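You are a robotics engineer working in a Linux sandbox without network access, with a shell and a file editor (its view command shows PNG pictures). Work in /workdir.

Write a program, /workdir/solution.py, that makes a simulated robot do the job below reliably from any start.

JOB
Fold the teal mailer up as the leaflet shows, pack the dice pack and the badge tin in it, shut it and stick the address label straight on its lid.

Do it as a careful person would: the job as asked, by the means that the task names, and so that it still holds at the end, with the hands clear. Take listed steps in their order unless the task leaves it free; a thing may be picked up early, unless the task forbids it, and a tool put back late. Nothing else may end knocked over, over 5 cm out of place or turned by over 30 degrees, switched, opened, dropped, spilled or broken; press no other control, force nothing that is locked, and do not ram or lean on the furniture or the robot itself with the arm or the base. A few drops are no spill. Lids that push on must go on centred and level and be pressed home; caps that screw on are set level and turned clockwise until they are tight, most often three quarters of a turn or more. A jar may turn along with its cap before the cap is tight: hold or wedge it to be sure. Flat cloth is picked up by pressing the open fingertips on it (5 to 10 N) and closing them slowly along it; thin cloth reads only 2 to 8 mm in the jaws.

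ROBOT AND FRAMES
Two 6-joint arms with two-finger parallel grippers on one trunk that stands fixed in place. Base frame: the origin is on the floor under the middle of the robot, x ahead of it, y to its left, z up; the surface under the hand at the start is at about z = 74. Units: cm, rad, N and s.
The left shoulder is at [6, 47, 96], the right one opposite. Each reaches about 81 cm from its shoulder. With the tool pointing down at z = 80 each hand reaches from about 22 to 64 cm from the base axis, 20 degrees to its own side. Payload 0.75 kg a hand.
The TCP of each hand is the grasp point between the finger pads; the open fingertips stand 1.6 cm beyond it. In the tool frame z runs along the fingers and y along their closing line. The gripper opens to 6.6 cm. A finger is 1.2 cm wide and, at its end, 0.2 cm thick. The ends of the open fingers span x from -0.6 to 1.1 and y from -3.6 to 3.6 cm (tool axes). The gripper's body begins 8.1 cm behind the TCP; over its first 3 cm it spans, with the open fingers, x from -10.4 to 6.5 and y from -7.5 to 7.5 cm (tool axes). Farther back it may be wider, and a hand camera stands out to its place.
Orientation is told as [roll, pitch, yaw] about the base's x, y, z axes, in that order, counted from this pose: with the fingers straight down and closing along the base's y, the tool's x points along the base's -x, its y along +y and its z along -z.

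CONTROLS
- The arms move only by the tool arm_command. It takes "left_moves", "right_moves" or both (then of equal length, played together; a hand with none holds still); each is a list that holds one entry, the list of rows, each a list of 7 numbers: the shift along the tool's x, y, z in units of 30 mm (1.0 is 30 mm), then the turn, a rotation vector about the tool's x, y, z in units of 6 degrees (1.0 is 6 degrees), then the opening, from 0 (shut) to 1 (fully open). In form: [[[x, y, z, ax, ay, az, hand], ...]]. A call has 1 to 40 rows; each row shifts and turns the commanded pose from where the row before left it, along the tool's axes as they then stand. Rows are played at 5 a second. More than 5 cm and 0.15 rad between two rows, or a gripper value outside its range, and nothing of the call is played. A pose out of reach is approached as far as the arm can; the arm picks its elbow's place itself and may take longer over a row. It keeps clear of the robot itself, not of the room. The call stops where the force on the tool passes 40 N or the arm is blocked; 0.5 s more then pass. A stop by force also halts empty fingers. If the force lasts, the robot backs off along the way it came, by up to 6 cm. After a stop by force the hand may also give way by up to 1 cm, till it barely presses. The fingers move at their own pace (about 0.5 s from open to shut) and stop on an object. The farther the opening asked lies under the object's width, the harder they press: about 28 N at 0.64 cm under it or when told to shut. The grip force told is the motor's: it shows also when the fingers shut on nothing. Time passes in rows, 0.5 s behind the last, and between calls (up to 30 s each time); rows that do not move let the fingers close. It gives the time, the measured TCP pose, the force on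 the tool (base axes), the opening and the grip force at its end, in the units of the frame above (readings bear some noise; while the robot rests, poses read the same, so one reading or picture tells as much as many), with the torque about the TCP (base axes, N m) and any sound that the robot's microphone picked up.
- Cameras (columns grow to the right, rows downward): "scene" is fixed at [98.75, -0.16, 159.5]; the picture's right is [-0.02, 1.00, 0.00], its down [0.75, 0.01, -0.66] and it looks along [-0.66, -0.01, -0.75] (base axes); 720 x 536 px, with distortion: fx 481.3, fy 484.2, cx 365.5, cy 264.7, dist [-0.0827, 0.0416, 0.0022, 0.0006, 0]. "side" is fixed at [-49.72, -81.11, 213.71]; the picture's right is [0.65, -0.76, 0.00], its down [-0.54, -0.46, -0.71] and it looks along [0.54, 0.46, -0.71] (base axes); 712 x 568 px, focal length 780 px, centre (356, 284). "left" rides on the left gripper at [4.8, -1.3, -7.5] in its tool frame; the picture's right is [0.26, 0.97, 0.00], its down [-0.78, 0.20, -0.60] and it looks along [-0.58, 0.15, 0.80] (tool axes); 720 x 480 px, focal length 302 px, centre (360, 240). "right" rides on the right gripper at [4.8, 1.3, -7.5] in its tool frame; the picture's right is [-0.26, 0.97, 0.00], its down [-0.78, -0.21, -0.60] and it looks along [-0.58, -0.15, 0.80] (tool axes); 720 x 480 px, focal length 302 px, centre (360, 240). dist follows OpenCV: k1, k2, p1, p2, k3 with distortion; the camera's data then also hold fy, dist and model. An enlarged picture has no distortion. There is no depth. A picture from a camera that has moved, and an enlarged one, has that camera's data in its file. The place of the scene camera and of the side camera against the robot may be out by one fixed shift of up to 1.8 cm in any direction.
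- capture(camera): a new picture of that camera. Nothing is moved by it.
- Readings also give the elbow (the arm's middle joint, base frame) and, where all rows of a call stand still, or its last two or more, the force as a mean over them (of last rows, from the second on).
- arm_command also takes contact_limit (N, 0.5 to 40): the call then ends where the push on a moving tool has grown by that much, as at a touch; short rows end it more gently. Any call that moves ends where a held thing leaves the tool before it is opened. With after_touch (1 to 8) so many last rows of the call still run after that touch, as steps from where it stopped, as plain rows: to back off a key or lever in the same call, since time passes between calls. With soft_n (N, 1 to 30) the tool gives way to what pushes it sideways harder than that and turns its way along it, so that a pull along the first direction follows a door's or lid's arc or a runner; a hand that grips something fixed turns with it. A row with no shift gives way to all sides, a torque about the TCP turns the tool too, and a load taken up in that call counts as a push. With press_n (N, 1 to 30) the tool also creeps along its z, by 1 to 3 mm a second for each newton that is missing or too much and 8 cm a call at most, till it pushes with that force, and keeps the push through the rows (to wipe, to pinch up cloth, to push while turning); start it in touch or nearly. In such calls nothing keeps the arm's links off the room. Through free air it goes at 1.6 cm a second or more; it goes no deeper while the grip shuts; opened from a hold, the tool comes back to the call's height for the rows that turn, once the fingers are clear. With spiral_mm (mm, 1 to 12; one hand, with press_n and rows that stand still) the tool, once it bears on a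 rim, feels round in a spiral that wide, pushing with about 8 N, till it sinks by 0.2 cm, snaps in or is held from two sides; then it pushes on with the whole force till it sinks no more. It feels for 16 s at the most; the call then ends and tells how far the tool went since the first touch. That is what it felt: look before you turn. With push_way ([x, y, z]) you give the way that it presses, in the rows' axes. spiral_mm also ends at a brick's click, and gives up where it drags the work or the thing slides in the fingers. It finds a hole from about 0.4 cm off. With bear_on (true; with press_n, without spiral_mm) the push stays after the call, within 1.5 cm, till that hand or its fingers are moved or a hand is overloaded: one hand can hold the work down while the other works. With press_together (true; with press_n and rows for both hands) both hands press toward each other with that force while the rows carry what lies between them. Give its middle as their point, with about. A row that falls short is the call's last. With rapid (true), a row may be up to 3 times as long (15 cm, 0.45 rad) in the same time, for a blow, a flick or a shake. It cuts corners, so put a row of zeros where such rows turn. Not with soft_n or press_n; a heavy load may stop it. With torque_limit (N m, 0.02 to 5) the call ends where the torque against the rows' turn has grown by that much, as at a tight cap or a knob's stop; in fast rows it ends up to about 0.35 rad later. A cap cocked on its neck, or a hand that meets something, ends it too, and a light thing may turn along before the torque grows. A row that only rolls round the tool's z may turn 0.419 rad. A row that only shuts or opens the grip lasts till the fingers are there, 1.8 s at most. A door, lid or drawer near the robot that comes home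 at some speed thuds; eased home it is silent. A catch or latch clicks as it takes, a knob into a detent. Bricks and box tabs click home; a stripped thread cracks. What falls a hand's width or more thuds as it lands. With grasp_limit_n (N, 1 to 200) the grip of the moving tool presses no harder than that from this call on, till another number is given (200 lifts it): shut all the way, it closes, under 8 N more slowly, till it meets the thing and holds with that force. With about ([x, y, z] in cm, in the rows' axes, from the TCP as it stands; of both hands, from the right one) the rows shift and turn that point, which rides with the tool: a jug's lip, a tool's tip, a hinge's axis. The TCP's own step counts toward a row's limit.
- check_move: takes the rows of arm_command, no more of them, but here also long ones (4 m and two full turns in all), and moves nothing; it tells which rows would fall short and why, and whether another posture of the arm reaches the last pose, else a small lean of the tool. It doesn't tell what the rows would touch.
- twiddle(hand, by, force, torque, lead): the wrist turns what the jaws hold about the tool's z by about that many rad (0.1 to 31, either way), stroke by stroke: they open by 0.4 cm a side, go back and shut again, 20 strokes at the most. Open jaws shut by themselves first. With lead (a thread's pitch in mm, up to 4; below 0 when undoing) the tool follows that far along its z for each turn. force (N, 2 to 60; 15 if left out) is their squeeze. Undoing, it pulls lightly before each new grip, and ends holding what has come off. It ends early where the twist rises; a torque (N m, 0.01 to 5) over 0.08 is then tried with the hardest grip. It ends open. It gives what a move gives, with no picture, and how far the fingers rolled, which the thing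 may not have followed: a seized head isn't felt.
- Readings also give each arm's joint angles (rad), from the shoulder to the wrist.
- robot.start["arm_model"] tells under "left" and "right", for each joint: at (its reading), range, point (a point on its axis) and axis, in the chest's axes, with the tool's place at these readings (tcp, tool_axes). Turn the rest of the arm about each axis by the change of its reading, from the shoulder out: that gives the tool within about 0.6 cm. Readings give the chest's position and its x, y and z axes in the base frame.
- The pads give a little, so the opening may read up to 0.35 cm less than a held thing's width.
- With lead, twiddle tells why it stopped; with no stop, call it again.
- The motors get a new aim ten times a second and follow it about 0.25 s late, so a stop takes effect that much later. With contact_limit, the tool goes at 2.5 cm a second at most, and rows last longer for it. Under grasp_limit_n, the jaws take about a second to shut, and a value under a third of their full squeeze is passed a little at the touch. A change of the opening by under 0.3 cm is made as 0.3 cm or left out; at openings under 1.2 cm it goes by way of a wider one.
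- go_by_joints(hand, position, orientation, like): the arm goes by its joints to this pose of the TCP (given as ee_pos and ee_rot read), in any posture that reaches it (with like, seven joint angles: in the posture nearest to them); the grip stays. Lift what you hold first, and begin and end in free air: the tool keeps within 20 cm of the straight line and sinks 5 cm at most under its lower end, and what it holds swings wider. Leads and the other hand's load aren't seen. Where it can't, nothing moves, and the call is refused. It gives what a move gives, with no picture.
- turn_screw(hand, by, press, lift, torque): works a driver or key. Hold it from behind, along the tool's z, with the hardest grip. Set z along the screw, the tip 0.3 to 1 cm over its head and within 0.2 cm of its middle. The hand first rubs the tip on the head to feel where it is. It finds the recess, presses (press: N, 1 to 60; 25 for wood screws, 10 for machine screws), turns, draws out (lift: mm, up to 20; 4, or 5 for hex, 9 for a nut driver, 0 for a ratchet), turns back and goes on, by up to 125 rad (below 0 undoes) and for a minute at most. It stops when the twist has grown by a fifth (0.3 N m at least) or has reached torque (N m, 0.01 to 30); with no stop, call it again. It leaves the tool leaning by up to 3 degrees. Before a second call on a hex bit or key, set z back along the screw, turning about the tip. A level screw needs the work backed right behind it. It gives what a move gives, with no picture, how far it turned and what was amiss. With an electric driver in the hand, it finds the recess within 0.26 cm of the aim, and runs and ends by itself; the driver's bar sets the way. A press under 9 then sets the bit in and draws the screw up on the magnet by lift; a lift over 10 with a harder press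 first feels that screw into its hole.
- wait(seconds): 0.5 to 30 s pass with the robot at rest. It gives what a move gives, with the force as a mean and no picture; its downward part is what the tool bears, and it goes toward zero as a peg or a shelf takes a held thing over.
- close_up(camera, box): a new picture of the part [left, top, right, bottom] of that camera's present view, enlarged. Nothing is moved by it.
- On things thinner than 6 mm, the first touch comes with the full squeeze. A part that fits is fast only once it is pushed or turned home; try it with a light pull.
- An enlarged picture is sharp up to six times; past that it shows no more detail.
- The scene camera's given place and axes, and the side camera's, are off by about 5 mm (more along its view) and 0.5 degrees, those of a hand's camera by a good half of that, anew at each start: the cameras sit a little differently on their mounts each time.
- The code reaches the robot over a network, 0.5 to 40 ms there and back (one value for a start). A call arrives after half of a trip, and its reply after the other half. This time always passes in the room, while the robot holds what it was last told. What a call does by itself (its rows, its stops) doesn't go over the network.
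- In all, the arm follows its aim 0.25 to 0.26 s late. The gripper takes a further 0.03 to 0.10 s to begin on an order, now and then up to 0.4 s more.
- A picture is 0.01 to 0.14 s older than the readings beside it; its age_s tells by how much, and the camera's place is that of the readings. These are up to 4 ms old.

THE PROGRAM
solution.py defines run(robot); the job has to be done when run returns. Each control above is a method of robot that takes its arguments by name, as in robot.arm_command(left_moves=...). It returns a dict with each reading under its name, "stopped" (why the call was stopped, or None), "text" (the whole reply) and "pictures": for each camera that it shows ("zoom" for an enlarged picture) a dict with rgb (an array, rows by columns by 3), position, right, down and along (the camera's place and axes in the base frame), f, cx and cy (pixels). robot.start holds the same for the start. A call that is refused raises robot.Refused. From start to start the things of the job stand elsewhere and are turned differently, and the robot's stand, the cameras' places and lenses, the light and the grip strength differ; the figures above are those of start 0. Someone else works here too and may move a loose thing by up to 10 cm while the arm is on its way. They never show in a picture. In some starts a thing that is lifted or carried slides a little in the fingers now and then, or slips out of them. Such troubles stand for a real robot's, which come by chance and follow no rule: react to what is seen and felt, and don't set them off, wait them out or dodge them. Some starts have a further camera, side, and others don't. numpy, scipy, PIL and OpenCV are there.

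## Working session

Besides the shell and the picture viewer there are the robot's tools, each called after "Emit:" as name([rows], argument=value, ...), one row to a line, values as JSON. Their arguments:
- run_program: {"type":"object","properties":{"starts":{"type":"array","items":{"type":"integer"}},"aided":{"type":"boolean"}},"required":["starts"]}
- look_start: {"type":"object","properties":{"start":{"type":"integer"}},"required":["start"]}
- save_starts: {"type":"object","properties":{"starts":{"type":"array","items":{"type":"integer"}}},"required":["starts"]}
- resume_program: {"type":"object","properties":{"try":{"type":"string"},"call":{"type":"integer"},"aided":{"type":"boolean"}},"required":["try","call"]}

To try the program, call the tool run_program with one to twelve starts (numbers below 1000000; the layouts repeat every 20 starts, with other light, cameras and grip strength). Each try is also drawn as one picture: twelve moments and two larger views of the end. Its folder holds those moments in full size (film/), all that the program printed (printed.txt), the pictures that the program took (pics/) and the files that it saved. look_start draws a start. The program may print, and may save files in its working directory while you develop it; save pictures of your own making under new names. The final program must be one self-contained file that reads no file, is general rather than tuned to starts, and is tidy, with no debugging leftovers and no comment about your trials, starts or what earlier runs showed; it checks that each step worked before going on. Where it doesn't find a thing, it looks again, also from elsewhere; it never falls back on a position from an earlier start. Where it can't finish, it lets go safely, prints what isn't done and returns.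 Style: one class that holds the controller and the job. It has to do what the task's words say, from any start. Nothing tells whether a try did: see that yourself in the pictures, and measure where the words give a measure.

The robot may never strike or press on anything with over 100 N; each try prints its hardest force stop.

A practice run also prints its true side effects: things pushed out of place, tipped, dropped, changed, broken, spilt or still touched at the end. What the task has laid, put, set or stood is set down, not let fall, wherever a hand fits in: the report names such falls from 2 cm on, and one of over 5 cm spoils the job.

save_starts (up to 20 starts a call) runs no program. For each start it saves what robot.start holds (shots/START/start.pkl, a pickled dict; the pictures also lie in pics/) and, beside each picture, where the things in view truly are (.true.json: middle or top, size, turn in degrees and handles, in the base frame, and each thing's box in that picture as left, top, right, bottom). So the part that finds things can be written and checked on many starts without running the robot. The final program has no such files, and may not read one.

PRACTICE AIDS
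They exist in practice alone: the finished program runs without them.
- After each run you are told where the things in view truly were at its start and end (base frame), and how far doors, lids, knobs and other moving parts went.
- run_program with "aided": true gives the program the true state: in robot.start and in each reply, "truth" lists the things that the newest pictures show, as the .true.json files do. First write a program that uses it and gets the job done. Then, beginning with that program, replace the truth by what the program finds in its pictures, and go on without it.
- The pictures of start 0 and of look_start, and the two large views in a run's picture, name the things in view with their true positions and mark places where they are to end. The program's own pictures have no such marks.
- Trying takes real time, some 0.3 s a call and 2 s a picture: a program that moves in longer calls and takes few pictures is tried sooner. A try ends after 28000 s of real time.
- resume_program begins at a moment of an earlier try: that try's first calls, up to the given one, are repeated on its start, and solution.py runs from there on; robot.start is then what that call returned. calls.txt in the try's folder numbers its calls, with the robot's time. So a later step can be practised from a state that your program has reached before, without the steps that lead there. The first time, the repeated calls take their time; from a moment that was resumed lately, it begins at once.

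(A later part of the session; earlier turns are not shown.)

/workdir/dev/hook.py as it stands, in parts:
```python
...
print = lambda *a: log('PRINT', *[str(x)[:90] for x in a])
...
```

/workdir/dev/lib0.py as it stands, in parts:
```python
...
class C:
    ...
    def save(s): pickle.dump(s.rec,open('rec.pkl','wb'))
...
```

```bash
cd /workdir && cat src/b_motion.py; dev/rd 075_start17 325 345
```

```text
class MailerPacker:
    """The controller of both arms and the job."""

    def __init__(self, robot):
        self.robot, self.reading = robot, robot.start
        self.box = vec(30, 0, SQUARE)
        self.folds = dict.fromkeys(NAMES[1:], 0.)
        self.places, self.sightings, self.locked = {}, [], set()
        self.clicked = self.labelled = False
        self.outlook = LOW_OUTLOOK
        self.cal = {side: CAL_MEAN.copy() for side in HANDS}
        self.sense = {side: np.zeros(6) for side in HANDS}
        self.finger = dict.fromkeys(HANDS, 0)
        self.sent, self.aim, self.push, self.jaw = {}, {}, {}, {}
        for side in HANDS:
            self.take_over(side)

    # Moving

    def call(self, name, **arguments):
        try:
            reply = getattr(self.robot, name)(**arguments)
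        except self.robot.Refused as refusal:
            raise RuntimeError(f'{name} was refused: {refusal}') from None
        if 'left_ee_pos' in reply:
            self.reading = reply
        self.clicked |= 'click' in reply['text']
        return reply

    def wait(self, seconds):
        self.call('wait', seconds=seconds)

    def width(self, side):
        return self.reading[HANDS[side] + '_width']

    def strain(self, side):
        return np.linalg.norm(self.reading[HANDS[side] + '_ft_force'])

    def joints(self, side):
        return np.delete(self.reading[HANDS[side] + '_joint angles'], 2)

    def take_over(self, side):
        """Carries on from where the arm now is."""
        R = Rotation.from_euler('xyz', self.reading[HANDS[side] + '_ee_rot']).as_matrix() @ DOWN
        self.sent[side] = vec(*self.reading[HANDS[side] + '_ee_pos']), R
        self.aim[side], self.push[side] = self.joints(side), np.zeros(3)
        self.jaw[side] = float(np.clip(self.width(side) / SPAN, 0, 1))

    def true_pose(self, side, q, cal):
        tcp, R = arm_chain(side, q + cal[:6])[:2]
        return tcp + cal[6:9], R

    def tool(self, side, q):
        """TCP and tool axes in the mailer's frame."""
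        tcp, R = self.true_pose(side, q, self.cal[side])
        origin, B = box_frame(self.box)
        return B.T @ (tcp - origin), B.T @ R

    def tip(self, side):
        """Where the leading fingertip has got to."""
        tcp, R = self.tool(side, self.joints(side))
        return tcp + R @ fingertip(self.width(side) / SPAN, self.finger[side])

    def goal(self, side):
        """Where the leading fingertip was sent, and the tool's axes there."""
        tcp, R = self.tool(side, self.aim[side])
        return tcp + R @ fingertip(self.jaw[side], self.finger[side]), R

    def solve(self, side, tcp, R, near=None):
        """Joint angles for a pose in the mailer's frame; at the end of a joint's range the tool turns a little."""
        origin, B = box_frame(self.box)
        tip, R = origin + B @ (tcp + R @ TIP) - self.cal[side][6:9], B @ R
        offsets = self.cal[side][:6]
        q = arm_joints(side, tip - R @ TIP, R)
        if near is not None:
            q -= 2 * np.pi * np.round((q - offsets - near) / (2 * np.pi))

        def residuals(q):
            at, Q = arm_chain(side, q)[:2]
            return np.r_[(at + Q @ TIP - tip) * 2, turn_vector(R.T @ Q)]

        low, high = Q_LOW + offsets, Q_HIGH + offsets
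        if (q < low).any() or (q > high).any():
            q = least_squares(residuals, np.clip(q, low + .01, high - .01), bounds=(low, high), max_nfev=30).x
            if np.linalg.norm(residuals(q)) > .3:
                raise RuntimeError(f'the {HANDS[side]} hand cannot reach {np.round(tcp, 1)}')
        return q - offsets

    def trace(self, side, keys, pace):
        """Straight steps through the waypoints: joints, opening, push and the finger that pushes."""
        tcp, R = self.tool(side, self.aim[side])
        q, jaw, push, finger, steps = self.aim[side], self.jaw[side], self.push[side], self.finger[side], []
        for waypoint in keys:
            finger = waypoint.get('finger', finger)
            at = tcp + R @ fingertip(jaw, finger)
            shift = waypoint.get('at', at) - at
            spin = turn_vector(R.T @ waypoint.get('R', R))
            opens, grows = waypoint.get('jaw', jaw) - jaw, waypoint.get('push', push) - push
            count = int(np.ceil(max(np.linalg.norm(shift) / pace, np.linalg.norm(spin) / .1,
                                    np.linalg.norm(grows * [1, 1, .4]) / 2.5, waypoint['rows'])))
            for _ in range(count):
                at, R, jaw, push = at + shift / count, R @ turn(spin / count), jaw + opens / count, push + grows / count
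                tcp = at - R @ fingertip(jaw, finger)
                q = self.solve(side, tcp, R, q)
                steps.append((q, jaw, push.round(6), finger))
        return steps

    def lead(self, side, steps):
        """The poses to command, so that sag, friction and the push leave the soft joints on their steps."""
        poses = []
        for q, jaw, push, finger in steps:
            self.sense[side] = np.clip(self.sense[side] + (q - self.aim[side]) / .002, -1, 1)
            self.aim[side], self.jaw[side], self.push[side], self.finger[side] = q, jaw, push, finger
            tcp, R, axes, places = arm_chain(side, q + self.cal[side][:6])
            load = np.cross(axes, tcp + R @ fingertip(jaw, finger) - places) @ box_frame(self.box)[1] @ push / 100
            weight = gravity_torque(side, q)
            friction = (FRICTION + LOAD_FRICTION * np.abs(weight)) * self.sense[side]
            poses.append((*arm_chain(side, q - SAG * weight + friction + load / STIFFNESS)[:2], jaw))
        return poses

    def jump(self, side, tcp, R, like):
        """Commands a pose outright, so that the commanded pose is known again."""
        self.call('go_by_joints', hand=HANDS[side], position=tcp.tolist(), like=np.insert(like, 2, 0).tolist(),
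                  orientation=Rotation.from_matrix(R @ DOWN).as_euler('xyz').tolist())
        self.sent[side] = tcp, R

    def send(self, poses):
        """Commands equally many poses of one hand or both; returns those that a harmless stop left over."""
        rows, aims = {side: [] for side in poses}, []
        for i, ends in enumerate(zip(*poses.values())):
            legs = {side: (*self.sent[side], *end) for side, end in zip(poses, ends)}
            count = int(np.ceil(max(max(np.linalg.norm(to - at) / 4.8, np.linalg.norm(turn_vector(R.T @ Q)) / .14, 1)
                                    for at, R, to, Q, _ in legs.values())))
            aims += [i] * count
            for side, (at, R, to, Q, jaw) in legs.items():
                spin = turn_vector(R.T @ Q) / count
                rows[side] += [np.r_[(to - at) @ R @ turn(spin * j) / count / 3, np.degrees(spin) / 6,
                                     np.clip(jaw, 0, 1)].tolist() for j in range(count)]
                self.sent[side] = to, Q
        for first in range(0, len(aims), 40):
            reply = self.call('arm_command', **{HANDS[side] + '_moves': [rows[side][first:first + 40]] for side in rows})
            let_go = re.search(r'row (\d+) \((\w+) hand\): the held thing left', reply['stopped'] or '')
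            if let_go and self.jaw[RIGHT if let_go[2] == 'right' else LEFT] > .1:
                i = aims[min(first + int(let_go[1]), len(aims) - 1)]
                rest = {side: poses[side][i:] if side in poses else [(*self.sent[side], self.jaw[side])] * (aims[-1] + 1 - i)
                        for side in HANDS}
                for side in HANDS:
                    self.jump(side, *rest[side][0][:2], self.joints(side))
                return rest
            if reply['stopped'] or 'out of reach' in reply['text']:
                raise RuntimeError(f"the arm stopped: {reply['stopped'] or 'out of reach'}")

    def play(self, steps):
        """Plays the steps of one hand or both; raises where the arms did not follow."""
        count = max(map(len, steps.values()))
        poses = {side: self.lead(side, path + path[-1:] * (count - len(path))) for side, path in steps.items()}
        for _ in range(count + 2):
            poses = poses and self.send(poses)
        if any(np.abs(self.joints(side) - self.aim[side]).max() > .8 for side in steps):
            raise RuntimeError('an arm took another posture')

    def move(self, keys, pace=2.5):
        self.play({side: self.trace(side, waypoints, pace) for side, waypoints in keys.items()})

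    def go(self, side, *keys, pace=2.5):
        self.move({side: keys}, pace)

    def swing(self, goals):
        """Takes the hands through free air, joint by joint, to one waypoint each."""
        steps = {}
        for side, goal in goals.items():
            jaw, finger = goal.get('jaw', self.jaw[side]), goal.get('finger', 0)
            q = self.solve(side, goal['at'] - goal['R'] @ fingertip(jaw, finger), goal['R'])
            count = int(np.abs(q - self.aim[side]).max() / .07) + 1
            steps[side] = [(q, jaw, np.zeros(3), finger) for q in np.linspace(self.aim[side], q, count + 1)[1:]]
        self.play(steps)

    def squared(self):
        """Turns directions meant for a mailer that lies square to the robot into the mailer's frame."""
        return turn([0, 0, SQUARE - self.box[2]])

    def in_box(self, place):
        """Middle and axes, in the mailer's frame, of a place (x, y, turn) on the table."""
        origin, B = box_frame(self.box)
        at, R = box_frame(place)
        return B.T @ (at - origin), B.T @ R

    def holds(self, side):
        return self.push[side].any()

    def stand_by(self, *sides):
        """Brings the hands to the place from which they look at the mailer."""
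        Q = self.squared()
        (x, y, z), by = self.outlook
        self.swing({side: key(Q @ vec(side * x, y, z), Q @ lean(side, by, 3), 1) for side in sides})

    def leave(self, side, *keys):
        """Takes a hand's push off and leads it away through the waypoints."""
        self.go(side, key(push=0, rows=2), *keys)
        self.stand_by(side)

    def park(self):
        for side in HANDS:
            tcp = vec(32, -26 * side, 101)
            self.jump(side, tcp, DOWN, arm_joints(side, tcp, DOWN))
            self.take_over(side)
            self.sent[side] = tcp, DOWN

    def withdraw(self):
        """Takes every push off, opens both hands, draws them back along their fingers and parks them."""
        for side in HANDS:
            self.take_over(side)
            with suppress(RuntimeError):
                self.jump(side, self.sent[side][0] + UP * .7, self.sent[side][1], self.joints(side))
        for side, hand in HANDS.items():
            at, R = self.sent[side]
            jaw = min(1, self.jaw[side] + .2)
            clear = np.clip(TABLE + 26 - (at - R[:, 2] * 6)[2], 0, 12)
            rows = [[0, 0, 0, 0, 0, 0, jaw]] * 4 + [[0, 0, -.4, 0, 0, 0, jaw]] * 5
            rows += [[*map(float, R[2] * clear / 15), 0, 0, 0, jaw]] * 5
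            self.call('arm_command', **{hand + '_moves': [rows]})
        self.park()

327 swing 883 | L w6.60 F 0 -0 2 @ -19.0 -4.2 22.1 e -0.2 -0.1 0.1 | R w0.00 F -8 -6 2 @ 16.0 -1.1 12.3 e -0.0 -0.1 0.3
328 press_strip 886 | L w6.60 F -0 1 1 @ -19.0 -4.2 22.1 e -0.2 -0.1 0.1 | R w0.00 F -5 -3 15 @ 9.1 0.1 6.2 e 0.0 0.1 -0.1
329 swing 893 | L w6.60 F -3 5 0 @ -14.7 -2.7 23.9 e -0.2 0.1 0.2 | R w0.00 F -4 -3 16 @ 9.0 0.0 6.2 e -0.0 0.0 -0.1
330 shut_lid 901 | L w4.97 F -12 10 4 @ -2.7 1.8 15.6 e -0.2 0.2 0.5 | R w0.00 F -3 -2 15 @ 9.0 0.0 6.2 e -0.0 0.0 -0.1
331 shut_lid 908 | L w3.22 F -0 -2 6 @ -2.5 -2.4 8.6 e -0.0 0.2 0.4 | R w0.00 F -2 -0 15 @ 9.0 0.1 6.2 e -0.1 0.1 -0.0
332 shut_lid 910 | L w3.08 F 2 -6 1 @ -2.5 -1.7 8.7 e -0.0 0.6 2.7 | R w0.00 F -2 -1 1 @ 9.0 0.1 6.2 e -0.1 0.1 -0.0
333 jump 911 | L w3.11 F -5 11 4 @ -2.5 -1.9 8.1 e 0.0 0.4 2.2 | R w0.00 F -2 -0 1 @ 9.0 0.1 6.2 e -0.1 0.1 -0.0
334 jump 912 | L w3.11 F -4 10 3 @ -2.6 -1.9 8.0 e -0.1 0.5 2.1 | R w0.00 F 3 3 14 @ 8.9 0.1 6.2 e -0.1 0.1 -0.0
335 shut_lid 916 | L w3.06 F -7 9 7 @ -2.5 -2.2 5.9 e -0.0 0.2 -0.0 | R w0.00 F 2 3 13 @ 9.0 0.1 6.2 e -0.1 0.1 -0.0
336 wait 923 | L w3.04 F -5 6 6 @ -2.6 -2.2 5.9 e -0.1 0.2 -0.0 | R w0.00 F 0 0 15 @ 9.1 0.1 6.1 e 0.0 0.1 -0.1
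337 leave 925 | L w3.07 F 10 -11 -4 @ -4.0 -4.0 14.1 e 0.0 0.0 0.1 | R w0.00 F 1 1 15 @ 9.1 0.1 6.1 e 0.0 0.1 -0.1
338 swing 929 | L w6.57 F 11 -2 -4 @ -18.9 -4.2 21.8 e 0.0 -0.0 -0.2 | R w0.00 F 0 1 15 @ 9.1 0.1 6.2 e 0.0 0.1 -0.1
339 leave 930 | L w6.57 F 10 -2 -4 @ -18.9 -4.2 21.9 e 0.0 0.1 -0.1 | R w0.00 F 10 7 -7 @ 13.0 0.0 11.0 e 0.0 0.0 -0.0
340 swing 932 | L w6.57 F 9 -1 -2 @ -19.0 -4.2 21.8 e -0.0 0.0 -0.2 | R w6.60 F 11 4 -4 @ 19.0 -3.7 21.8 e -0.1 0.1 -0.2
343 jump 939 | L w6.57 F -3 -1 -5 @ -31.6 -4.8 21.6 e -0.1 -0.2 -0.2 | R w6.60 F 9 4 -4 @ 6.3 0.2 21.8 e 0.0 -0.1 -0.2
344 jump 940 | L w6.57 F -3 -0 -4 @ -31.6 -4.8 21.6 e -0.1 -0.2 -0.2 | R w6.60 F 1 1 -5 @ 6.4 -0.0 21.5 e 0.2 -0.2 -0.3
345 withdraw 944 | L w6.57 F 3 -2 -6 @ -36.5 -5.9 24.4 e -5.0 -1.3 2.6 | R w6.60 F 2 1 -4 @ 6.4 0.0 21.6 e 0.2 -0.1 -0.2
```

```bash
cd /workdir && ls runs/075_start17 runs/075_start17/pics | head -100; tail -25 runs/075_start17/calls.txt; tail -20 runs/075_start17/log.txt | cut -c1-330
```

```text
runs/075_start17:
calls.txt
film
film.png
log.txt
pics
printed.txt
rec.pkl
solution.py

runs/075_start17/pics:
000_left.json
000_left.png
000_right.json
000_right.png
000_scene.json
000_scene.png
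000_side.json
000_side.png
003_left.json
003_left.png
004_right.json
004_right.png
007_left.json
007_left.png
008_right.json
008_right.png
010_left.json
010_left.png
011_right.json
011_right.png
014_left.json
014_left.png
015_right.json
015_right.png
017_left.json
017_left.png
018_right.json
018_right.png
022_left.json
022_left.png
023_right.json
023_right.png
026_left.json
026_left.png
027_right.json
027_right.png
029_left.json
029_left.png
032_left.json
032_left.png
034_left.json
034_left.png
037_left.json
037_left.png
051_left.json
051_left.png
052_right.json
052_right.png
054_left.json
054_left.png
055_right.json
055_right.png
058_left.json
058_left.png
059_right.json
059_right.png
062_left.json
062_left.png
063_right.json
063_right.png
067_left.json
067_left.png
068_right.json
068_right.png
071_left.json
071_left.png
072_right.json
072_right.png
103_left.json
103_left.png
104_right.json
104_right.png
111_left.json
111_left.png
112_right.json
112_right.png
128_left.json
128_left.png
129_right.json
129_right.png
139_left.json
139_left.png
140_right.json
140_right.png
158_left.json
158_left.png
159_right.json
159_right.png
181_left.json
335 916.5 s arm_command
336 923.1 s wait
337 925.0 s arm_command
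338 928.9 s arm_command
339 930.5 s arm_command
340 932.2 s arm_command
341 932.3 s capture
342 932.4 s capture
343 939.4 s go_by_joints
344 940.2 s go_by_joints
345 943.6 s arm_command
346 946.9 s arm_command
347 949.0 s go_by_joints
348 951.1 s go_by_joints
349 951.2 s capture
350 951.3 s capture
351 958.4 s arm_command
352 958.4 s capture
353 958.5 s capture
354 965.9 s go_by_joints
355 966.7 s go_by_joints
356 970.0 s arm_command
357 973.4 s arm_command
358 975.4 s go_by_joints
359 978.1 s go_by_joints
== 11 packing @253 t=671 cpu=52
255   tin met 0.94 [-0.3 0.1 0.0]
258   tin met 1.00 [-0.2 0.2 0.0]
267   tin met 0.95 [0.2 0 0.0]
271 look_inside [0.0 0.0 0.1] 424 97 10 | rfe 90/90
273   pack met 0.91 [-0.5 -0.1 -0.3]
276   pack met 0.99 [-0.4 0 -0.1]
284   pack met 0.96 [0.2 0.0 0.4]
288 look_inside [0.1 0.0 0] 413 97 14 |
== 12 folding the wings @288 t=761 cpu=58
300 leave [0.1 0.1 0.6] 438 95 18 | l 3/2 llw 103/100
312 leave [0.1 0 0] 438 97 19 | l 2/2 rlw 101/100
== 13 shutting the lid @312 t=837 cpu=62
326 leave [-0.1 0.1 0.4] 399 93 21 | l -2/-1 tf 48/47
332 STOP row 10 (left hand): the held thing left the tool; the commanded  shut_lid<next_step<shut
342 leave [3.3 3.0 -13.3] 38 13 26 | l 94/91 tf 24/88 llw 106/90 rwt 90/86 riw 90/93
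PRINT Trying again: the mailer does not look as expected
353 shut [4.6 -3.8 -0.6] 173 53 34 | l 55/90 tf 75/90
PRINT Not done: shutting the lid sticking the label on (the mailer does not look as expected).
END 359 t 978.1
```

```bash
cd /workdir && python3 -c "
from PIL import Image
import glob
d='runs/075_start17/pics/'
fs=[d+'325_left.png',d+'326_right.png',d+'341_left.png',d+'342_right.png',d+'349_left.png',d+'350_right.png']
im=Image.new('RGB',(1440,1440))
for i,f in enumerate(fs):
    try: im.paste(Image.open(f),((i%2)*720,(i//2)*480))
    except Exception as e: print(e)
im.save('v/a.png')"; sed -n 326,334p runs/075_start17/calls.txt
```

```text
[Errno 2] No such file or directory: 'runs/075_start17/pics/325_left.png'
[Errno 2] No such file or directory: 'runs/075_start17/pics/326_right.png'
[Errno 2] No such file or directory: 'runs/075_start17/pics/341_left.png'
[Errno 2] No such file or directory: 'runs/075_start17/pics/342_right.png'
[Errno 2] No such file or directory: 'runs/075_start17/pics/349_left.png'
[Errno 2] No such file or directory: 'runs/075_start17/pics/350_right.png'
326 878.5 s capture
327 883.1 s arm_command
328 886.2 s arm_command
329 893.4 s arm_command
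330 900.6 s arm_command
331 907.6 s arm_command
332 910.3 s arm_command
333 911.2 s go_by_joints
334 912.0 s go_by_joints
```

View /workdir/v/a.png

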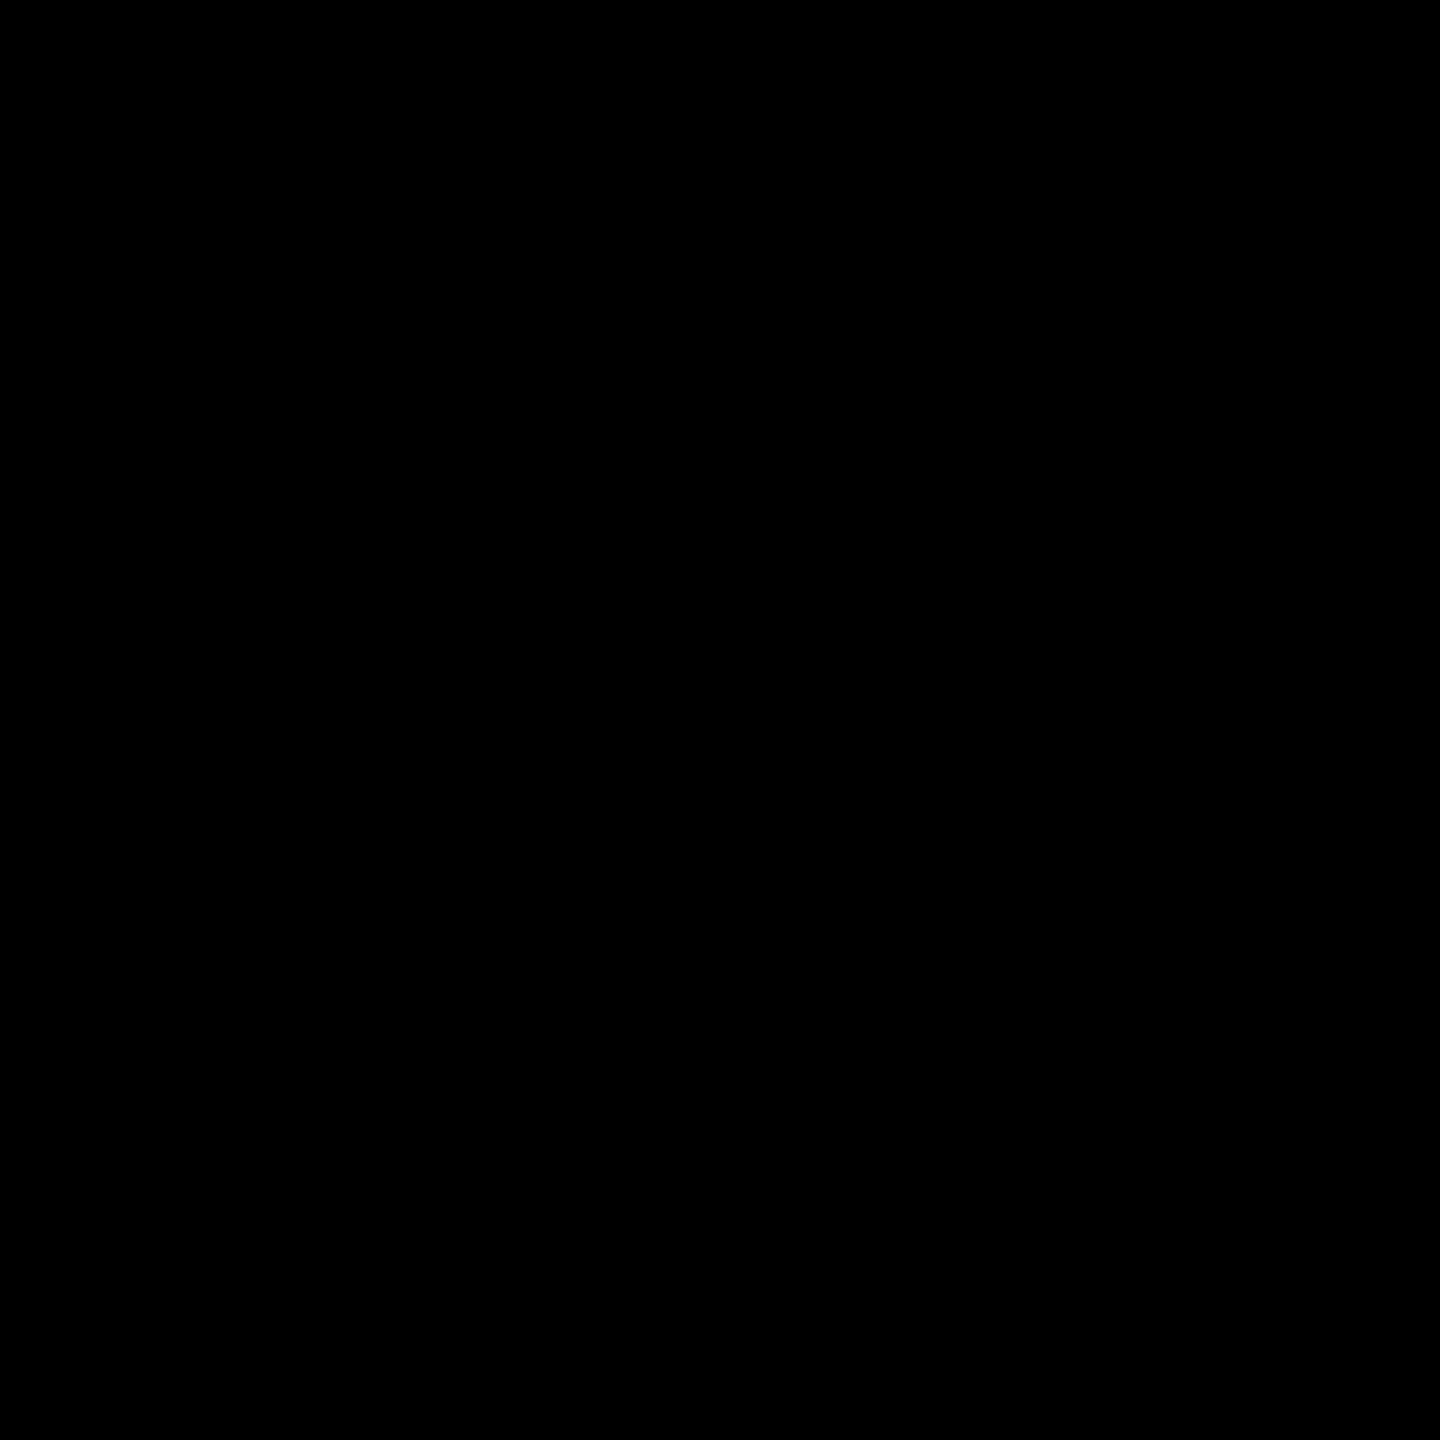

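```bash
cd /workdir && ls runs/075_start17/pics | grep png | tail -12; ls runs/075_start17/film; cat dev/hook.py; cat dev/ov.py
```

```text
345_left.png
346_right.png
358_left.png
359_right.png
373_left.png
374_right.png
390_left.png
391_right.png
398_left.png
399_right.png
401_left.png
402_right.png
00_0s.png
01_40s.png
02_75s.png
03_115s.png
04_175s.png
05_224s.png
06_322s.png
07_404s.png
08_568s.png
09_707s.png
10_923s.png
11_978s.png


# ---- development wrapper (never in the final build)
import base64, copy, pickle, time, traceback, inspect
LOG = open('log.txt', 'w')
def log(*a):
    LOG.write(' '.join(str(np.round(x, 1).tolist()) if isinstance(x, (np.ndarray, float, list)) else str(x) for x in a).replace(',', '').replace('-0.0', '0') + '\n'); LOG.flush()
print = lambda *a: log('PRINT', *[str(x)[:90] for x in a])
def short(n): return ''.join(w[0] for w in {'front': 'front wall', 'back': 'back wall', 'tuck': 'tuck flap'}.get(n, n.replace(' wing', ' lid wing')).split())
AB = {short(n): n for n in NAMES[1:]}
KEEP = ('labelled', 'outlook', 'locked', 'box', 'folds', 'places', 'clicked', 'cal', 'sense', 'finger', 'sent', 'aim', 'push', 'jaw', 'gauge', 'T', 'TF', 'shown')
class Dev(MailerPacker):
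    n = 0; gauge = None; fmax = 0
    def __init__(s, robot):
        s.T = {}; s.TF = {}; s.shown = {}; s.rec = []; s.marks = {}; s.pics = 0; s.t0 = time.process_time()
        super().__init__(robot)
        if STATE:
            s.__dict__.update(pickle.loads(base64.b64decode(STATE))); s.sightings = [1, 2]
    def state(s): return copy.deepcopy({k: getattr(s, k) for k in KEEP} | {'n': s.n})
    def where(s): return '<'.join([f.function for f in inspect.stack(0) if f.function not in ('call', 'play', 'move', 'go', '<lambda>', 'insist', 'send', '<module>', 'where', 'wrapped', 'run')][:3])
    def call(s, name, **a):
        r = super().call(name, **a); s.n += 1
        for t in r.get('truth', []):
            s.T[t['name']] = t
            if 'now' in t: s.TF[AB.get(''.join(w[0] for w in t['name'][12:].split()), t['name'])] = t['now']
        if 'click' in r['text']: log(s.n, 'CLICK', s.where())
        elif 'heard' in r['text']: log(s.n, [l for l in r['text'].split('\n') if 'heard' in l], s.where())
        if r['stopped']: log(s.n, 'STOP', r['stopped'][11:75], s.where())
        s.rec.append(dict(n=s.n, name=name, where=s.where(), t=s.reading['clock'], w=[s.width(k) for k in HANDS], F=[s.reading[h + '_ft_force'] for h in HANDS.values()], tip=[s.tip(k) for k in HANDS], goal=[s.goal(k)[0] for k in HANDS]))
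        return r
    def play(s, steps):
        names = {f.function for f in inspect.stack(0)}
        if not PEEK or PEEK[0] not in names or names & {'swing', 'leave', 'press_strip', 'pin', 'steady'}: return super().play(steps)
        n = PEEK[1]
        for i in range(0, max(map(len, steps.values())), n):
            part = {k: p[i:i + n] for k, p in steps.items() if p[i:i + n]}; old = dict(s.TF); super().play(part); m = s.n
            for cam in PEEK[2:]: s.call('capture', camera=cam)
            log(m, *[x for k in part for x in ('LR'[k > 0], s.tip(k), s.tip(k) - s.goal(k)[0], '%.2f' % s.width(k), vec(*s.reading[HANDS[k] + '_ft_force']).round().astype(int))], *['%s=%.0f' % (short(k), v) for k, v in s.TF.items() if abs(v - old.get(k, 0)) > 1.5], s.label_truth())
    def label_truth(s, always=0):
        t, b = s.T.get(LABEL), s.true_box()
        if not always and 'label' not in PEEK[0] or t is None: return ''
        o, B = box_frame(b); return vec(*(B.T @ (t['centre'] - o) - LABEL_SPOT), (t['yaw'] - np.degrees(b[2]) + 90) % 180 - 90)
    def true_box(s):
        m = s.T.get('teal mailer')
        return None if m is None else vec(*m['centre'][:2], np.radians(m['yaw']))
    def look(s, side):
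        v = super().look(side)
        s.rec[-1].update(locked=set(s.locked), side=side, q=v['q'], cal=copy.deepcopy(s.cal), box=s.box.copy(), folds=dict(s.folds), TF=dict(s.TF), T=copy.deepcopy({k: t for k, t in s.T.items() if 'now' not in t}), gauge=s.gauge)
        return v
    def fit_arms(s, sightings):
        g = super().fit_arms(sightings); b = s.true_box()
        if b is not None: s.gauge = s.box - b
        log(s.n, 'cal agree %.2f' % g, 'edges', [int(v['edges'][4].sum()) for v in sightings[-1][1]], 'box', s.box * [1, 1, 57.3], 'gauge', None if b is None else s.gauge * [1, 1, 57.3])
        if VERBOSE:
            for k in HANDS: log('   ', np.degrees(s.cal[k][:6]), s.cal[k][6:12] * 10, np.degrees(s.cal[k][12:]))
        return g
    def fit_card(s, views, *a):
        r = super().fit_card(views, *a); s.quality = (int(r[2].sum()), int(100 * r[2].sum() / max(1, len(r[2]))), int(100 * s.outline_error(views, r[0], r[1]))); return r
    def survey(s, scan=None):
        try: super().survey(scan)
        finally:
            s.marks['s%d' % s.n] = s.state()
            s.rec[-1].update(scan=scan, after=(s.box.copy(), dict(s.folds))); b = s.true_box()
            out = []
            for k, v in s.folds.items():
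                t = s.TF.get(k, np.nan if b is None else 0); old = s.shown.get(k, (0, 0))
                if k in (scan or {}) or abs(v - old[0]) > 5 or abs(t - old[1]) > 5: out.append('%s %.0f/%.0f' % (short(k), v, t)); s.shown[k] = (v, t)
            log(s.n, s.rec[-3]['where'].split('<')[-1][:12] if len(s.rec) > 2 else '', s.box * [1, 1, 57.3] if b is None or s.gauge is None else (s.box - b - s.gauge) * [1, 1, 57.3], *s.quality, '|', *out)
    def find_thing(s, view, name, floor):
        met, p = super().find_thing(view, name, floor); t = s.T.get(name); s.rec[-1].update(thing=name, floor=floor)
        e = '' if p is None else p * [1, 1, 57.3] if t is None or s.gauge is None else vec(*(p[:2] - t['centre'][:2] - s.gauge[:2]), 0 if name == TIN else (np.degrees(p[2]) - t['yaw'] + 90) % 180 - 90)
        log(s.n, ' ', name.split()[-1], 'met %.2f' % met, e); return met, p
    def see_label(s, *a):
        m, Q = super().see_label(*a); log(s.n, 'label off', (m - LABEL_SPOT)[:2], float(np.degrees(Q[1, 0])), 'true', s.label_truth(1)); return m, Q
    def clutter(s, spot):
        c = super().clutter(spot); log(s.n, 'clutter', spot, '%.3f' % c); return c
    def stages(s):
        def wrap(i, name, f):
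            def wrapped():
                s.marks[i] = s.state(); log(f'== {i} {name} @{s.n} t={s.reading["clock"]:.0f} cpu={time.process_time() - s.t0:.0f}')
                f()
            return name, wrapped
        return [wrap(i, *st) for i, st in enumerate(super().stages())][FIRST:LAST + 1]
    def withdraw(s):
        s.marks.setdefault('w%d' % s.n, s.state()); s.marks.setdefault(LAST + 1, s.state()); super().withdraw()
def run(robot):
    d = Dev(robot)
    try: d.run()
    except Exception: log('EXC', traceback.format_exc()[-700:])
    finally:
        log('END', d.n, 't', d.reading['clock']); pickle.dump(dict(rec=d.rec, marks=d.marks), open('rec.pkl', 'wb'))
# ov.py run n [n..]: overlays of the looks that end at these calls (surveys: both hands).  importable for offline tests
import sys,glob,pickle,copy,time,os
exec(''.join(open(f).read() for f in sorted(glob.glob('/workdir/src/*.py'))))
def rundir(run): return sorted(glob.glob('/workdir/runs/*'))[-1] if run=='.' else glob.glob(f'/workdir/runs/{run}*')[0]
def load(run):
    d=rundir(run); rec=pickle.load(open(d+'/rec.pkl','rb'))['rec']; pics=[p for p in sorted(glob.glob(d+'/pics/*.png')) if '/000_' not in p]
    caps=[r for r in rec if r['name']=='capture']
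    for r,p in zip(caps,pics[-len(caps):]): r['pic']=p
    return {r['n']:r for r in rec}
P=MailerPacker.__new__(MailerPacker); P.locked=set()
def view(r): P.locked=r.get('locked',set()); P.cal=r['cal']; P.box=r['box'].copy(); P.folds=dict(r['folds']); return P.make_view(r['side'],r['q'],cv2.imread(r['pic'])[...,::-1])
def draw(w,pose=None,folds=None,grid=True):
    im=np.ascontiguousarray(w['image'][...,::-1]).astype(np.uint8)
    if pose is None: return im
    im[...,2][w['hidden']>.5]=np.minimum(im[...,2][w['hidden']>.5],200)+40
    e=P.card_edges(w,pose,folds,.2); fr=P.card_frames(pose,folds); px=project(np.einsum('nij,nj->ni',fr[0][e[1]],e[0])+fr[1][e[1]],w['eye'],w['axes'])[0]
    for p,s in zip(px,e[4]): cv2.circle(im,tuple(np.round(p).astype(int)),2,(0,255,255) if s else (0,0,255),-1)
    g=GRID[sample(w['hidden'],GRID)<.1]; bad=np.isfinite(P.card_depths(w,g,*fr).min(1))!=(sample(w['teal'],g)>.5)
    for p in g[bad]: cv2.circle(im,tuple(p.astype(int)),4,(255,0,255),1)
    return im
def sheet(ims,cols=2,w=640,rows=330):
    ims=[cv2.resize(i[:rows],(w,w*rows//720),interpolation=cv2.INTER_AREA) for i in ims]
    while len(ims)%cols: ims.append(ims[0]*0)
    cv2.imwrite('/workdir/v/a.png',np.vstack([np.hstack(ims[i:i+cols]) for i in range(0,len(ims),cols)]))
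if __name__=='__main__':
    ims=[]; R=None
    for a in sys.argv[1:]:
        if R is None or a.endswith(':'): R=load(a.rstrip(':')); continue
        n=int(a); r=R[n]
        for k in ((n-1,n) if 'after' in r else (n,)):
            im=draw(view(R[k]),*r.get('after',())); cv2.putText(im,str(k),(5,25),0,.8,(0,0,255),2); ims.append(im)
    sheet(ims)
```

```bash
cd /workdir && cat src/c_vision.py
```

```text
    # Seeing

    def lens(self, side, cal):
        """Place and axes of a hand's camera in its tool frame."""
        axes = np.array([[-.256 * side, .9667, 0], [-.775, -.205 * side, -.597], [-.577, -.153 * side, .802]]).T
        return vec(4.81, 1.28 * side, -7.53) + cal[9:12], turn(cal[12:15]) @ Rotation.from_matrix(axes).as_matrix()

    def camera(self, side, q, cal):
        tcp, R = self.true_pose(side, q, cal)
        eye, axes = self.lens(side, cal)
        return tcp + R @ eye, R @ axes

    def look(self, side):
        """A picture of one hand's camera, with where it is teal and where the dark robot hides the view."""
        rgb = self.call('capture', camera=HANDS[side])['pictures'][HANDS[side]]['rgb']
        return self.make_view(side, self.joints(side), rgb)

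    def make_view(self, side, q, rgb):
        image = cv2.GaussianBlur(rgb.astype(np.float32), (0, 0), .6)
        cyan = (image[..., 1] + image[..., 2]) / 2
        tealness = (cyan - image[..., 0]) / (cyan + 12)
        dark = ((image.max(2) < 115) & (tealness < .25) & (tealness > -.3)).astype(np.uint8)
        dark = cv2.morphologyEx(dark, cv2.MORPH_OPEN, np.ones((11, 11)))
        dark[[0, -1]] = dark[:, [0, -1]] = 1
        eye, axes = self.camera(side, q, self.cal[side])
        return dict(side=side, q=q, eye=eye, axes=axes, image=image, teal=np.clip((tealness - .12) / .3, 0, 1),
                    hidden=cv2.dilate(dark, np.ones((7, 7))).astype(np.float32))

    def card_frames(self, pose, folds):
        origin, B = box_frame(pose)
        turns, shifts = panel_frames(folds)
        return B @ turns, origin + shifts @ B.T

    def card_depths(self, view, pixels, turns, shifts):
        """For each pixel and panel, how far off the panel lies there; endless where it is missed."""
        eyes = np.einsum('pji,pj->pi', turns, view['eye'] - shifts)
        ways = (rays(pixels, view['axes']) @ turns).transpose(1, 0, 2)
        far = (CARD / 2 - eyes[:, 2]) / (ways[..., 2] + 1e-9)
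        return np.where((panel_at(eyes + ways * far[..., None]) == np.arange(len(NAMES))) & (far > 0), far, np.inf)

    def card_edges(self, view, pose, folds, reach):
        """Seeks the card's edges that should show in a view, reach cm around where the model has them.

        Returns the edge points in the flat blank, their panels, the pixels found with their normals,
        and for each point whether it was found.
        """
        turns, shifts = self.card_frames(pose, folds)
        eye, axes = view['eye'], view['axes']
        eyes = np.einsum('pji,pj->pi', turns, eye - shifts)
        flat = RIM + UP * CARD * (eyes[RIM_PANEL, 2:] > CARD / 2)
        R = turns[RIM_PANEL]
        points = np.einsum('nij,nj->ni', R, flat) + shifts[RIM_PANEL]
        outward = np.einsum('nij,nj->ni', R, RIM_NORMAL)
        pixels, depth = project(points, eye, axes)
        normals = across(pixels, project(points + np.cross(R[:, :, 2], outward) * .05, eye, axes)[0])
        normals *= np.sign(((project(points + outward * .05, eye, axes)[0] - pixels) * normals).sum(1))[:, None]
        to_eye = (eye - points) / np.linalg.norm(eye - points, axis=1)[:, None]

        def other_card(pixels):
            depths = self.card_depths(view, pixels, turns, shifts)
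            return np.where(np.arange(len(NAMES)) != RIM_PANEL[:, None], depths, np.inf).min(1)

        cut_shows = RIM_CUT & (CARD * FOCAL / depth * (outward * to_eye).sum(1) > 2)
        beyond = np.where(RIM_CUT, 3, .45 * FOCAL / depth)[:, None]
        shows = (other_card(pixels) > depth - .4) & (cut_shows | np.isinf(other_card(pixels + beyond * normals)))
        shows &= RIM_CUT | np.isinf(self.card_depths(view, pixels + beyond * normals, turns, shifts).min(1))
        shows &= (depth > 4) & (np.abs((R[:, :, 2] * to_eye).sum(1)) > .2) & (sample(view['hidden'], pixels, 1.) < .1)
        shows &= ~np.isin(RIM_PANEL, [NAMES.index(name) for name in self.locked if 'ear' in name or 'inner' in name])
        found, fall = find_edges(view['teal'], pixels[shows], normals[shows], reach * FOCAL / depth[shows], view['hidden'])
        return flat[shows], RIM_PANEL[shows], found, normals[shows], fall > .35

    def misfit(self, edges, frames, eye, axes):
        """How far the found edges lie from the model's, in cm."""
        flat, panel, found, normals, seen = edges
        pixels, depth = project(np.einsum('nij,nj->ni', frames[0][panel], flat) + frames[1][panel], eye, axes)
        return (((pixels - found) * normals).sum(1) * depth / FOCAL)[seen]

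    def fit_card(self, views, pose, folds, free, reaches=(1.5, 1.5, .9, .5, .3, .2)):
        """Fits the mailer's pose and the free creases to the views: the pose, the folds and what was found."""
        start = x = np.r_[pose, [folds[name] for name in free]]
        spread = np.r_[2, 2, .1, [15.] * len(free)]

        def state(x):
            return x[:3], {**folds, **dict(zip(free, x[3:]))}

        for reach in reaches:
            edges = [self.card_edges(view, *state(x), reach) for view in views]

            def residuals(x):
                frames = self.card_frames(*state(x))
                misfits = [self.misfit(e, frames, view['eye'], view['axes']) for e, view in zip(edges, views)]
                return np.r_[soften(np.concatenate(misfits), reach / 3) * 4, (x - start) / spread]

            x = least_squares(residuals, x, x_scale=spread, max_nfev=8).x
        return *state(x), np.concatenate([e[4] for e in edges])

    def outline_error(self, views, pose, folds):
        """The share of the teal, the leaflet's apart, on which the views and the model disagree."""
        frames, wrong, teal = self.card_frames(pose, folds), 0, 1
        for view in views:
            pixels = GRID[sample(view['hidden'], GRID) < .1]
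            covered = np.isfinite(self.card_depths(view, pixels, *frames).min(1))
            ways = rays(pixels, view['axes'])
            ahead = view['eye'] + ways * (LEAFLET[0] - view['eye'][0]) / np.maximum(ways[:, :1], 1e-3)
            seen = (sample(view['teal'], pixels) > .5) & (covered | (np.abs(ahead - LEAFLET) > (1, 25, 17)).any(1))
            wrong += (covered != seen).sum()
            teal += seen.sum()
        return wrong / teal

    def search_card(self, views):
        """The mailer's rough pose, wherever it may lie."""
        def error(pose):
            return self.outline_error(views, pose, self.folds)

        starts = [self.box + [x, y, a] for x in (-7, 0, 7) for y in (-8, 0, 8) for a in (-.5, 0, .5)]
        ends = []
        for pose in sorted(starts, key=error)[:3]:
            for step in (3, 3, 3, 2, 2, 1, 1, .5, .5):
                for axis in np.diag([1, 1, .05]) * step:
                    pose = min((pose, pose - axis, pose + axis), key=error)
            ends.append(pose)
        return min(ends, key=error)

    def scan_folds(self, views, scan):
        """The folds that fit the views best, with the creases in scan tried over their ranges (from, to)."""
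        moved = []
        for i, name in enumerate(NAMES[1:], 1):
            if name in scan or NAMES.index(PANELS[name][0]) in moved:
                moved.append(i)

        def score(folds):
            edges = [self.card_edges(view, self.box, folds, .25) for view in views]
            found = sum((np.where(e[4], 1, -1.5) * np.isin(e[1], moved)).sum() for e in edges)
            return found - 300 * self.outline_error(views, self.box, folds)

        ends = []
        for folds in (self.folds, {**self.folds, **{name: low for name, (low, _) in scan.items()}})[:len(scan)]:
            for name, (low, high) in scan.items():
                folds = max(({**folds, name: float(angle)} for angle in range(low, high + 1, 4)), key=score)
            ends.append(folds)
        return max(ends, key=score, default=self.folds)

    def survey(self, scan=None):
        """Looks with both hands and updates the mailer's pose and its creases.

        The creases in scan are sought over their whole range (from, to), the others near where they were.
        """
        views = [self.look(side) for side in HANDS]
        scan = scan or {}
        free = [name for name, angle in self.folds.items() if name in scan or abs(angle) > 5 and name not in self.locked]
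        for lost in (False, True):
            if lost:
                self.box = self.search_card(views)
            self.box = self.fit_card(views, self.box, self.folds, [], (1.5, 1.5, .8, .4))[0]
            self.folds = self.scan_folds(views, scan)
            self.box, self.folds, found = self.fit_card(views, self.box, self.folds, free, (.8, .5, .3, .2))
            if found.sum() > 40 and found.mean() > .6 and self.outline_error(views, self.box, self.folds) < .5:
                return
        raise RuntimeError('the mailer does not look as expected')

    def free_edges(self, view, pose):
        """The flat blank's edges in a view whose camera is not well known yet."""
        view = dict(view)
        frames = self.card_frames(pose, self.folds)
        for reach in (2.5, 2.5, 1.8, 1.2, .7, .45, .3, .2):
            edges = self.card_edges(view, pose, self.folds, reach)

            def residuals(x):
                misfit = self.misfit(edges, frames, view['eye'] + x[:3], turn(x[3:]) @ view['axes'])
                return np.r_[soften(misfit, reach / 5) * 16, x[:3] * .3, x[3:] * 3]

            x = least_squares(residuals, np.zeros(6), x_scale=[1] * 3 + [.05] * 3, max_nfev=8).x
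            view['eye'], view['axes'] = view['eye'] + x[:3], turn(x[3:]) @ view['axes']
        return self.card_edges(view, pose, self.folds, .2)

    def finger_edges(self, view, reach):
        """The outline of the open fingers, which ties the camera to the fingertips."""
        lens = self.lens(view['side'], self.cal[view['side']])
        pixels = project(FINGER_RIM, *lens)[0]
        normals = across(pixels, project(FINGER_RIM + FINGER_WAY * .01, *lens)[0])
        found, fall = find_edges(view['image'].max(2), pixels, normals, np.full(len(pixels), reach), 0 * view['hidden'])
        return found, normals * (fall > 20)[:, None]

    def fit_arms(self, sightings):
        """Fits both arms' calibration and the blank's pose in each set of views; tells how well they agree."""
        spread = np.r_[CAL_SPREAD, CAL_SPREAD, [5, 5, .2] * len(sightings)]
        poses = np.concatenate([pose for pose, _ in sightings])
        x, mean = np.r_[self.cal[LEFT], self.cal[RIGHT], poses], np.r_[CAL_MEAN, CAL_MEAN, poses]
        for reach in (16, 8, 3):
            fingers = [[self.finger_edges(view, reach) for view in views] for _, views in sightings]

            def residuals(x):
                cal, misfits = {LEFT: x[:15], RIGHT: x[15:30]}, []
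                for (_, views), outlines, pose in zip(sightings, fingers, x[30:].reshape(-1, 3)):
                    frames = self.card_frames(pose, self.folds)
                    for view, (found, normals) in zip(views, outlines):
                        side = view['side']
                        misfits.append(self.misfit(view['edges'], frames, *self.camera(side, view['q'], cal[side])) * 15)
                        misfits.append(((project(FINGER_RIM, *self.lens(side, cal[side]))[0] - found) * normals).sum(1))
                return np.r_[soften(np.concatenate(misfits), reach / 3) * .3, (x - mean) / spread]

            fit = least_squares(residuals, x, x_scale=spread, max_nfev=15)
            x = fit.x
            self.cal, self.box = {LEFT: x[:15], RIGHT: x[15:30]}, x[-3:]
        return (np.abs(fit.fun) < .3).mean()

    def calibrate(self, outlooks):
        """Looks at the flat blank from several sides and calibrates the arms on it."""
        views = []
        middle, axes = self.in_box((self.box[0], self.box[1] / 2, SQUARE))
        for (x, y, z), by, azimuth, roll in outlooks:
            self.swing({side: key(middle + axes @ vec(side * x, y, z), axes @ tilt(side, by, azimuth, roll), 1)
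                        for side in HANDS})
            views += [self.look(side) for side in HANDS]
        pose = self.search_card(views[:6])
        for view in views:
            view['edges'] = self.free_edges(view, pose)
        before, sightings = self.cal, self.sightings + [(pose, views)]
        if sum(view['edges'][4].sum() for view in views) < 300 or self.fit_arms(sightings) < .7:
            self.cal, self.box = before, pose
            raise RuntimeError('the pictures of the flat mailer do not agree')
        self.sightings = sightings
        self.stand_by(*HANDS)

    def find_thing(self, view, name, floor):
        """Fits a thing's outline to the blobs of its colour: how much of it is met, and its place."""
        eye, axes, shape = view['eye'], view['axes'], SHAPES[name] + UP * floor
        best, height = (0, None), TABLE + shape[:, 2].max()
        extent = cv2.contourArea(cv2.convexHull(shape[:, :2].astype(np.float32)))
        for mask in colour_masks(view['image'], name):
            mask = cv2.morphologyEx(mask.astype(np.uint8), cv2.MORPH_CLOSE, np.ones((3, 3)))
            for contour in cv2.findContours(mask, cv2.RETR_EXTERNAL, cv2.CHAIN_APPROX_NONE)[0]:
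                pixels = contour[::max(1, len(contour) // 120), 0].astype(float)
                ways = rays(pixels, axes)
                if len(pixels) < 40 or ways[:, 2].max() > -.2:
                    continue
                flat = (eye + ways * ((height - eye[2]) / ways[:, 2:]))[:, :2].astype(np.float32)
                middle, _, angle = cv2.minAreaRect(flat)
                if not (.25 < cv2.contourArea(cv2.convexHull(flat)) / extent < 2.5 and 15 < middle[0] < 78):
                    continue

                def misfit(place):
                    origin, B = box_frame(place)
                    corners, depth = project(origin + shape @ B.T, eye, axes)
                    corners = corners[cv2.convexHull(corners.astype(np.float32), returnPoints=False)[:, 0]]
                    normals = -across(corners, np.roll(corners, -1, 0))
                    outside = (pixels @ normals.T - (corners * normals).sum(1)).max(1) + .5
                    return outside * depth.mean() / FOCAL, cv2.arcLength(corners.astype(np.float32), True)

                for quarter in TURNS[name]:
                    start = place = vec(*middle, np.radians(angle + quarter))
                    for scale in (.4, .12):
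                        place = least_squares(lambda x: np.r_[soften(misfit(x)[0], scale), (x - start) * .05],
                                              place, x_scale=[1, 1, .3], max_nfev=10).x
                    off, around = misfit(place)
                    met = np.exp(-(off / .25) ** 2).mean() * min(1, cv2.arcLength(contour, True) / around)
                    if met > best[0]:
                        best = met, place
        return best
```

```bash
cd /workdir && python3 dev/ov.py 075_start17 326 342 353
```

```text
(no output)
```

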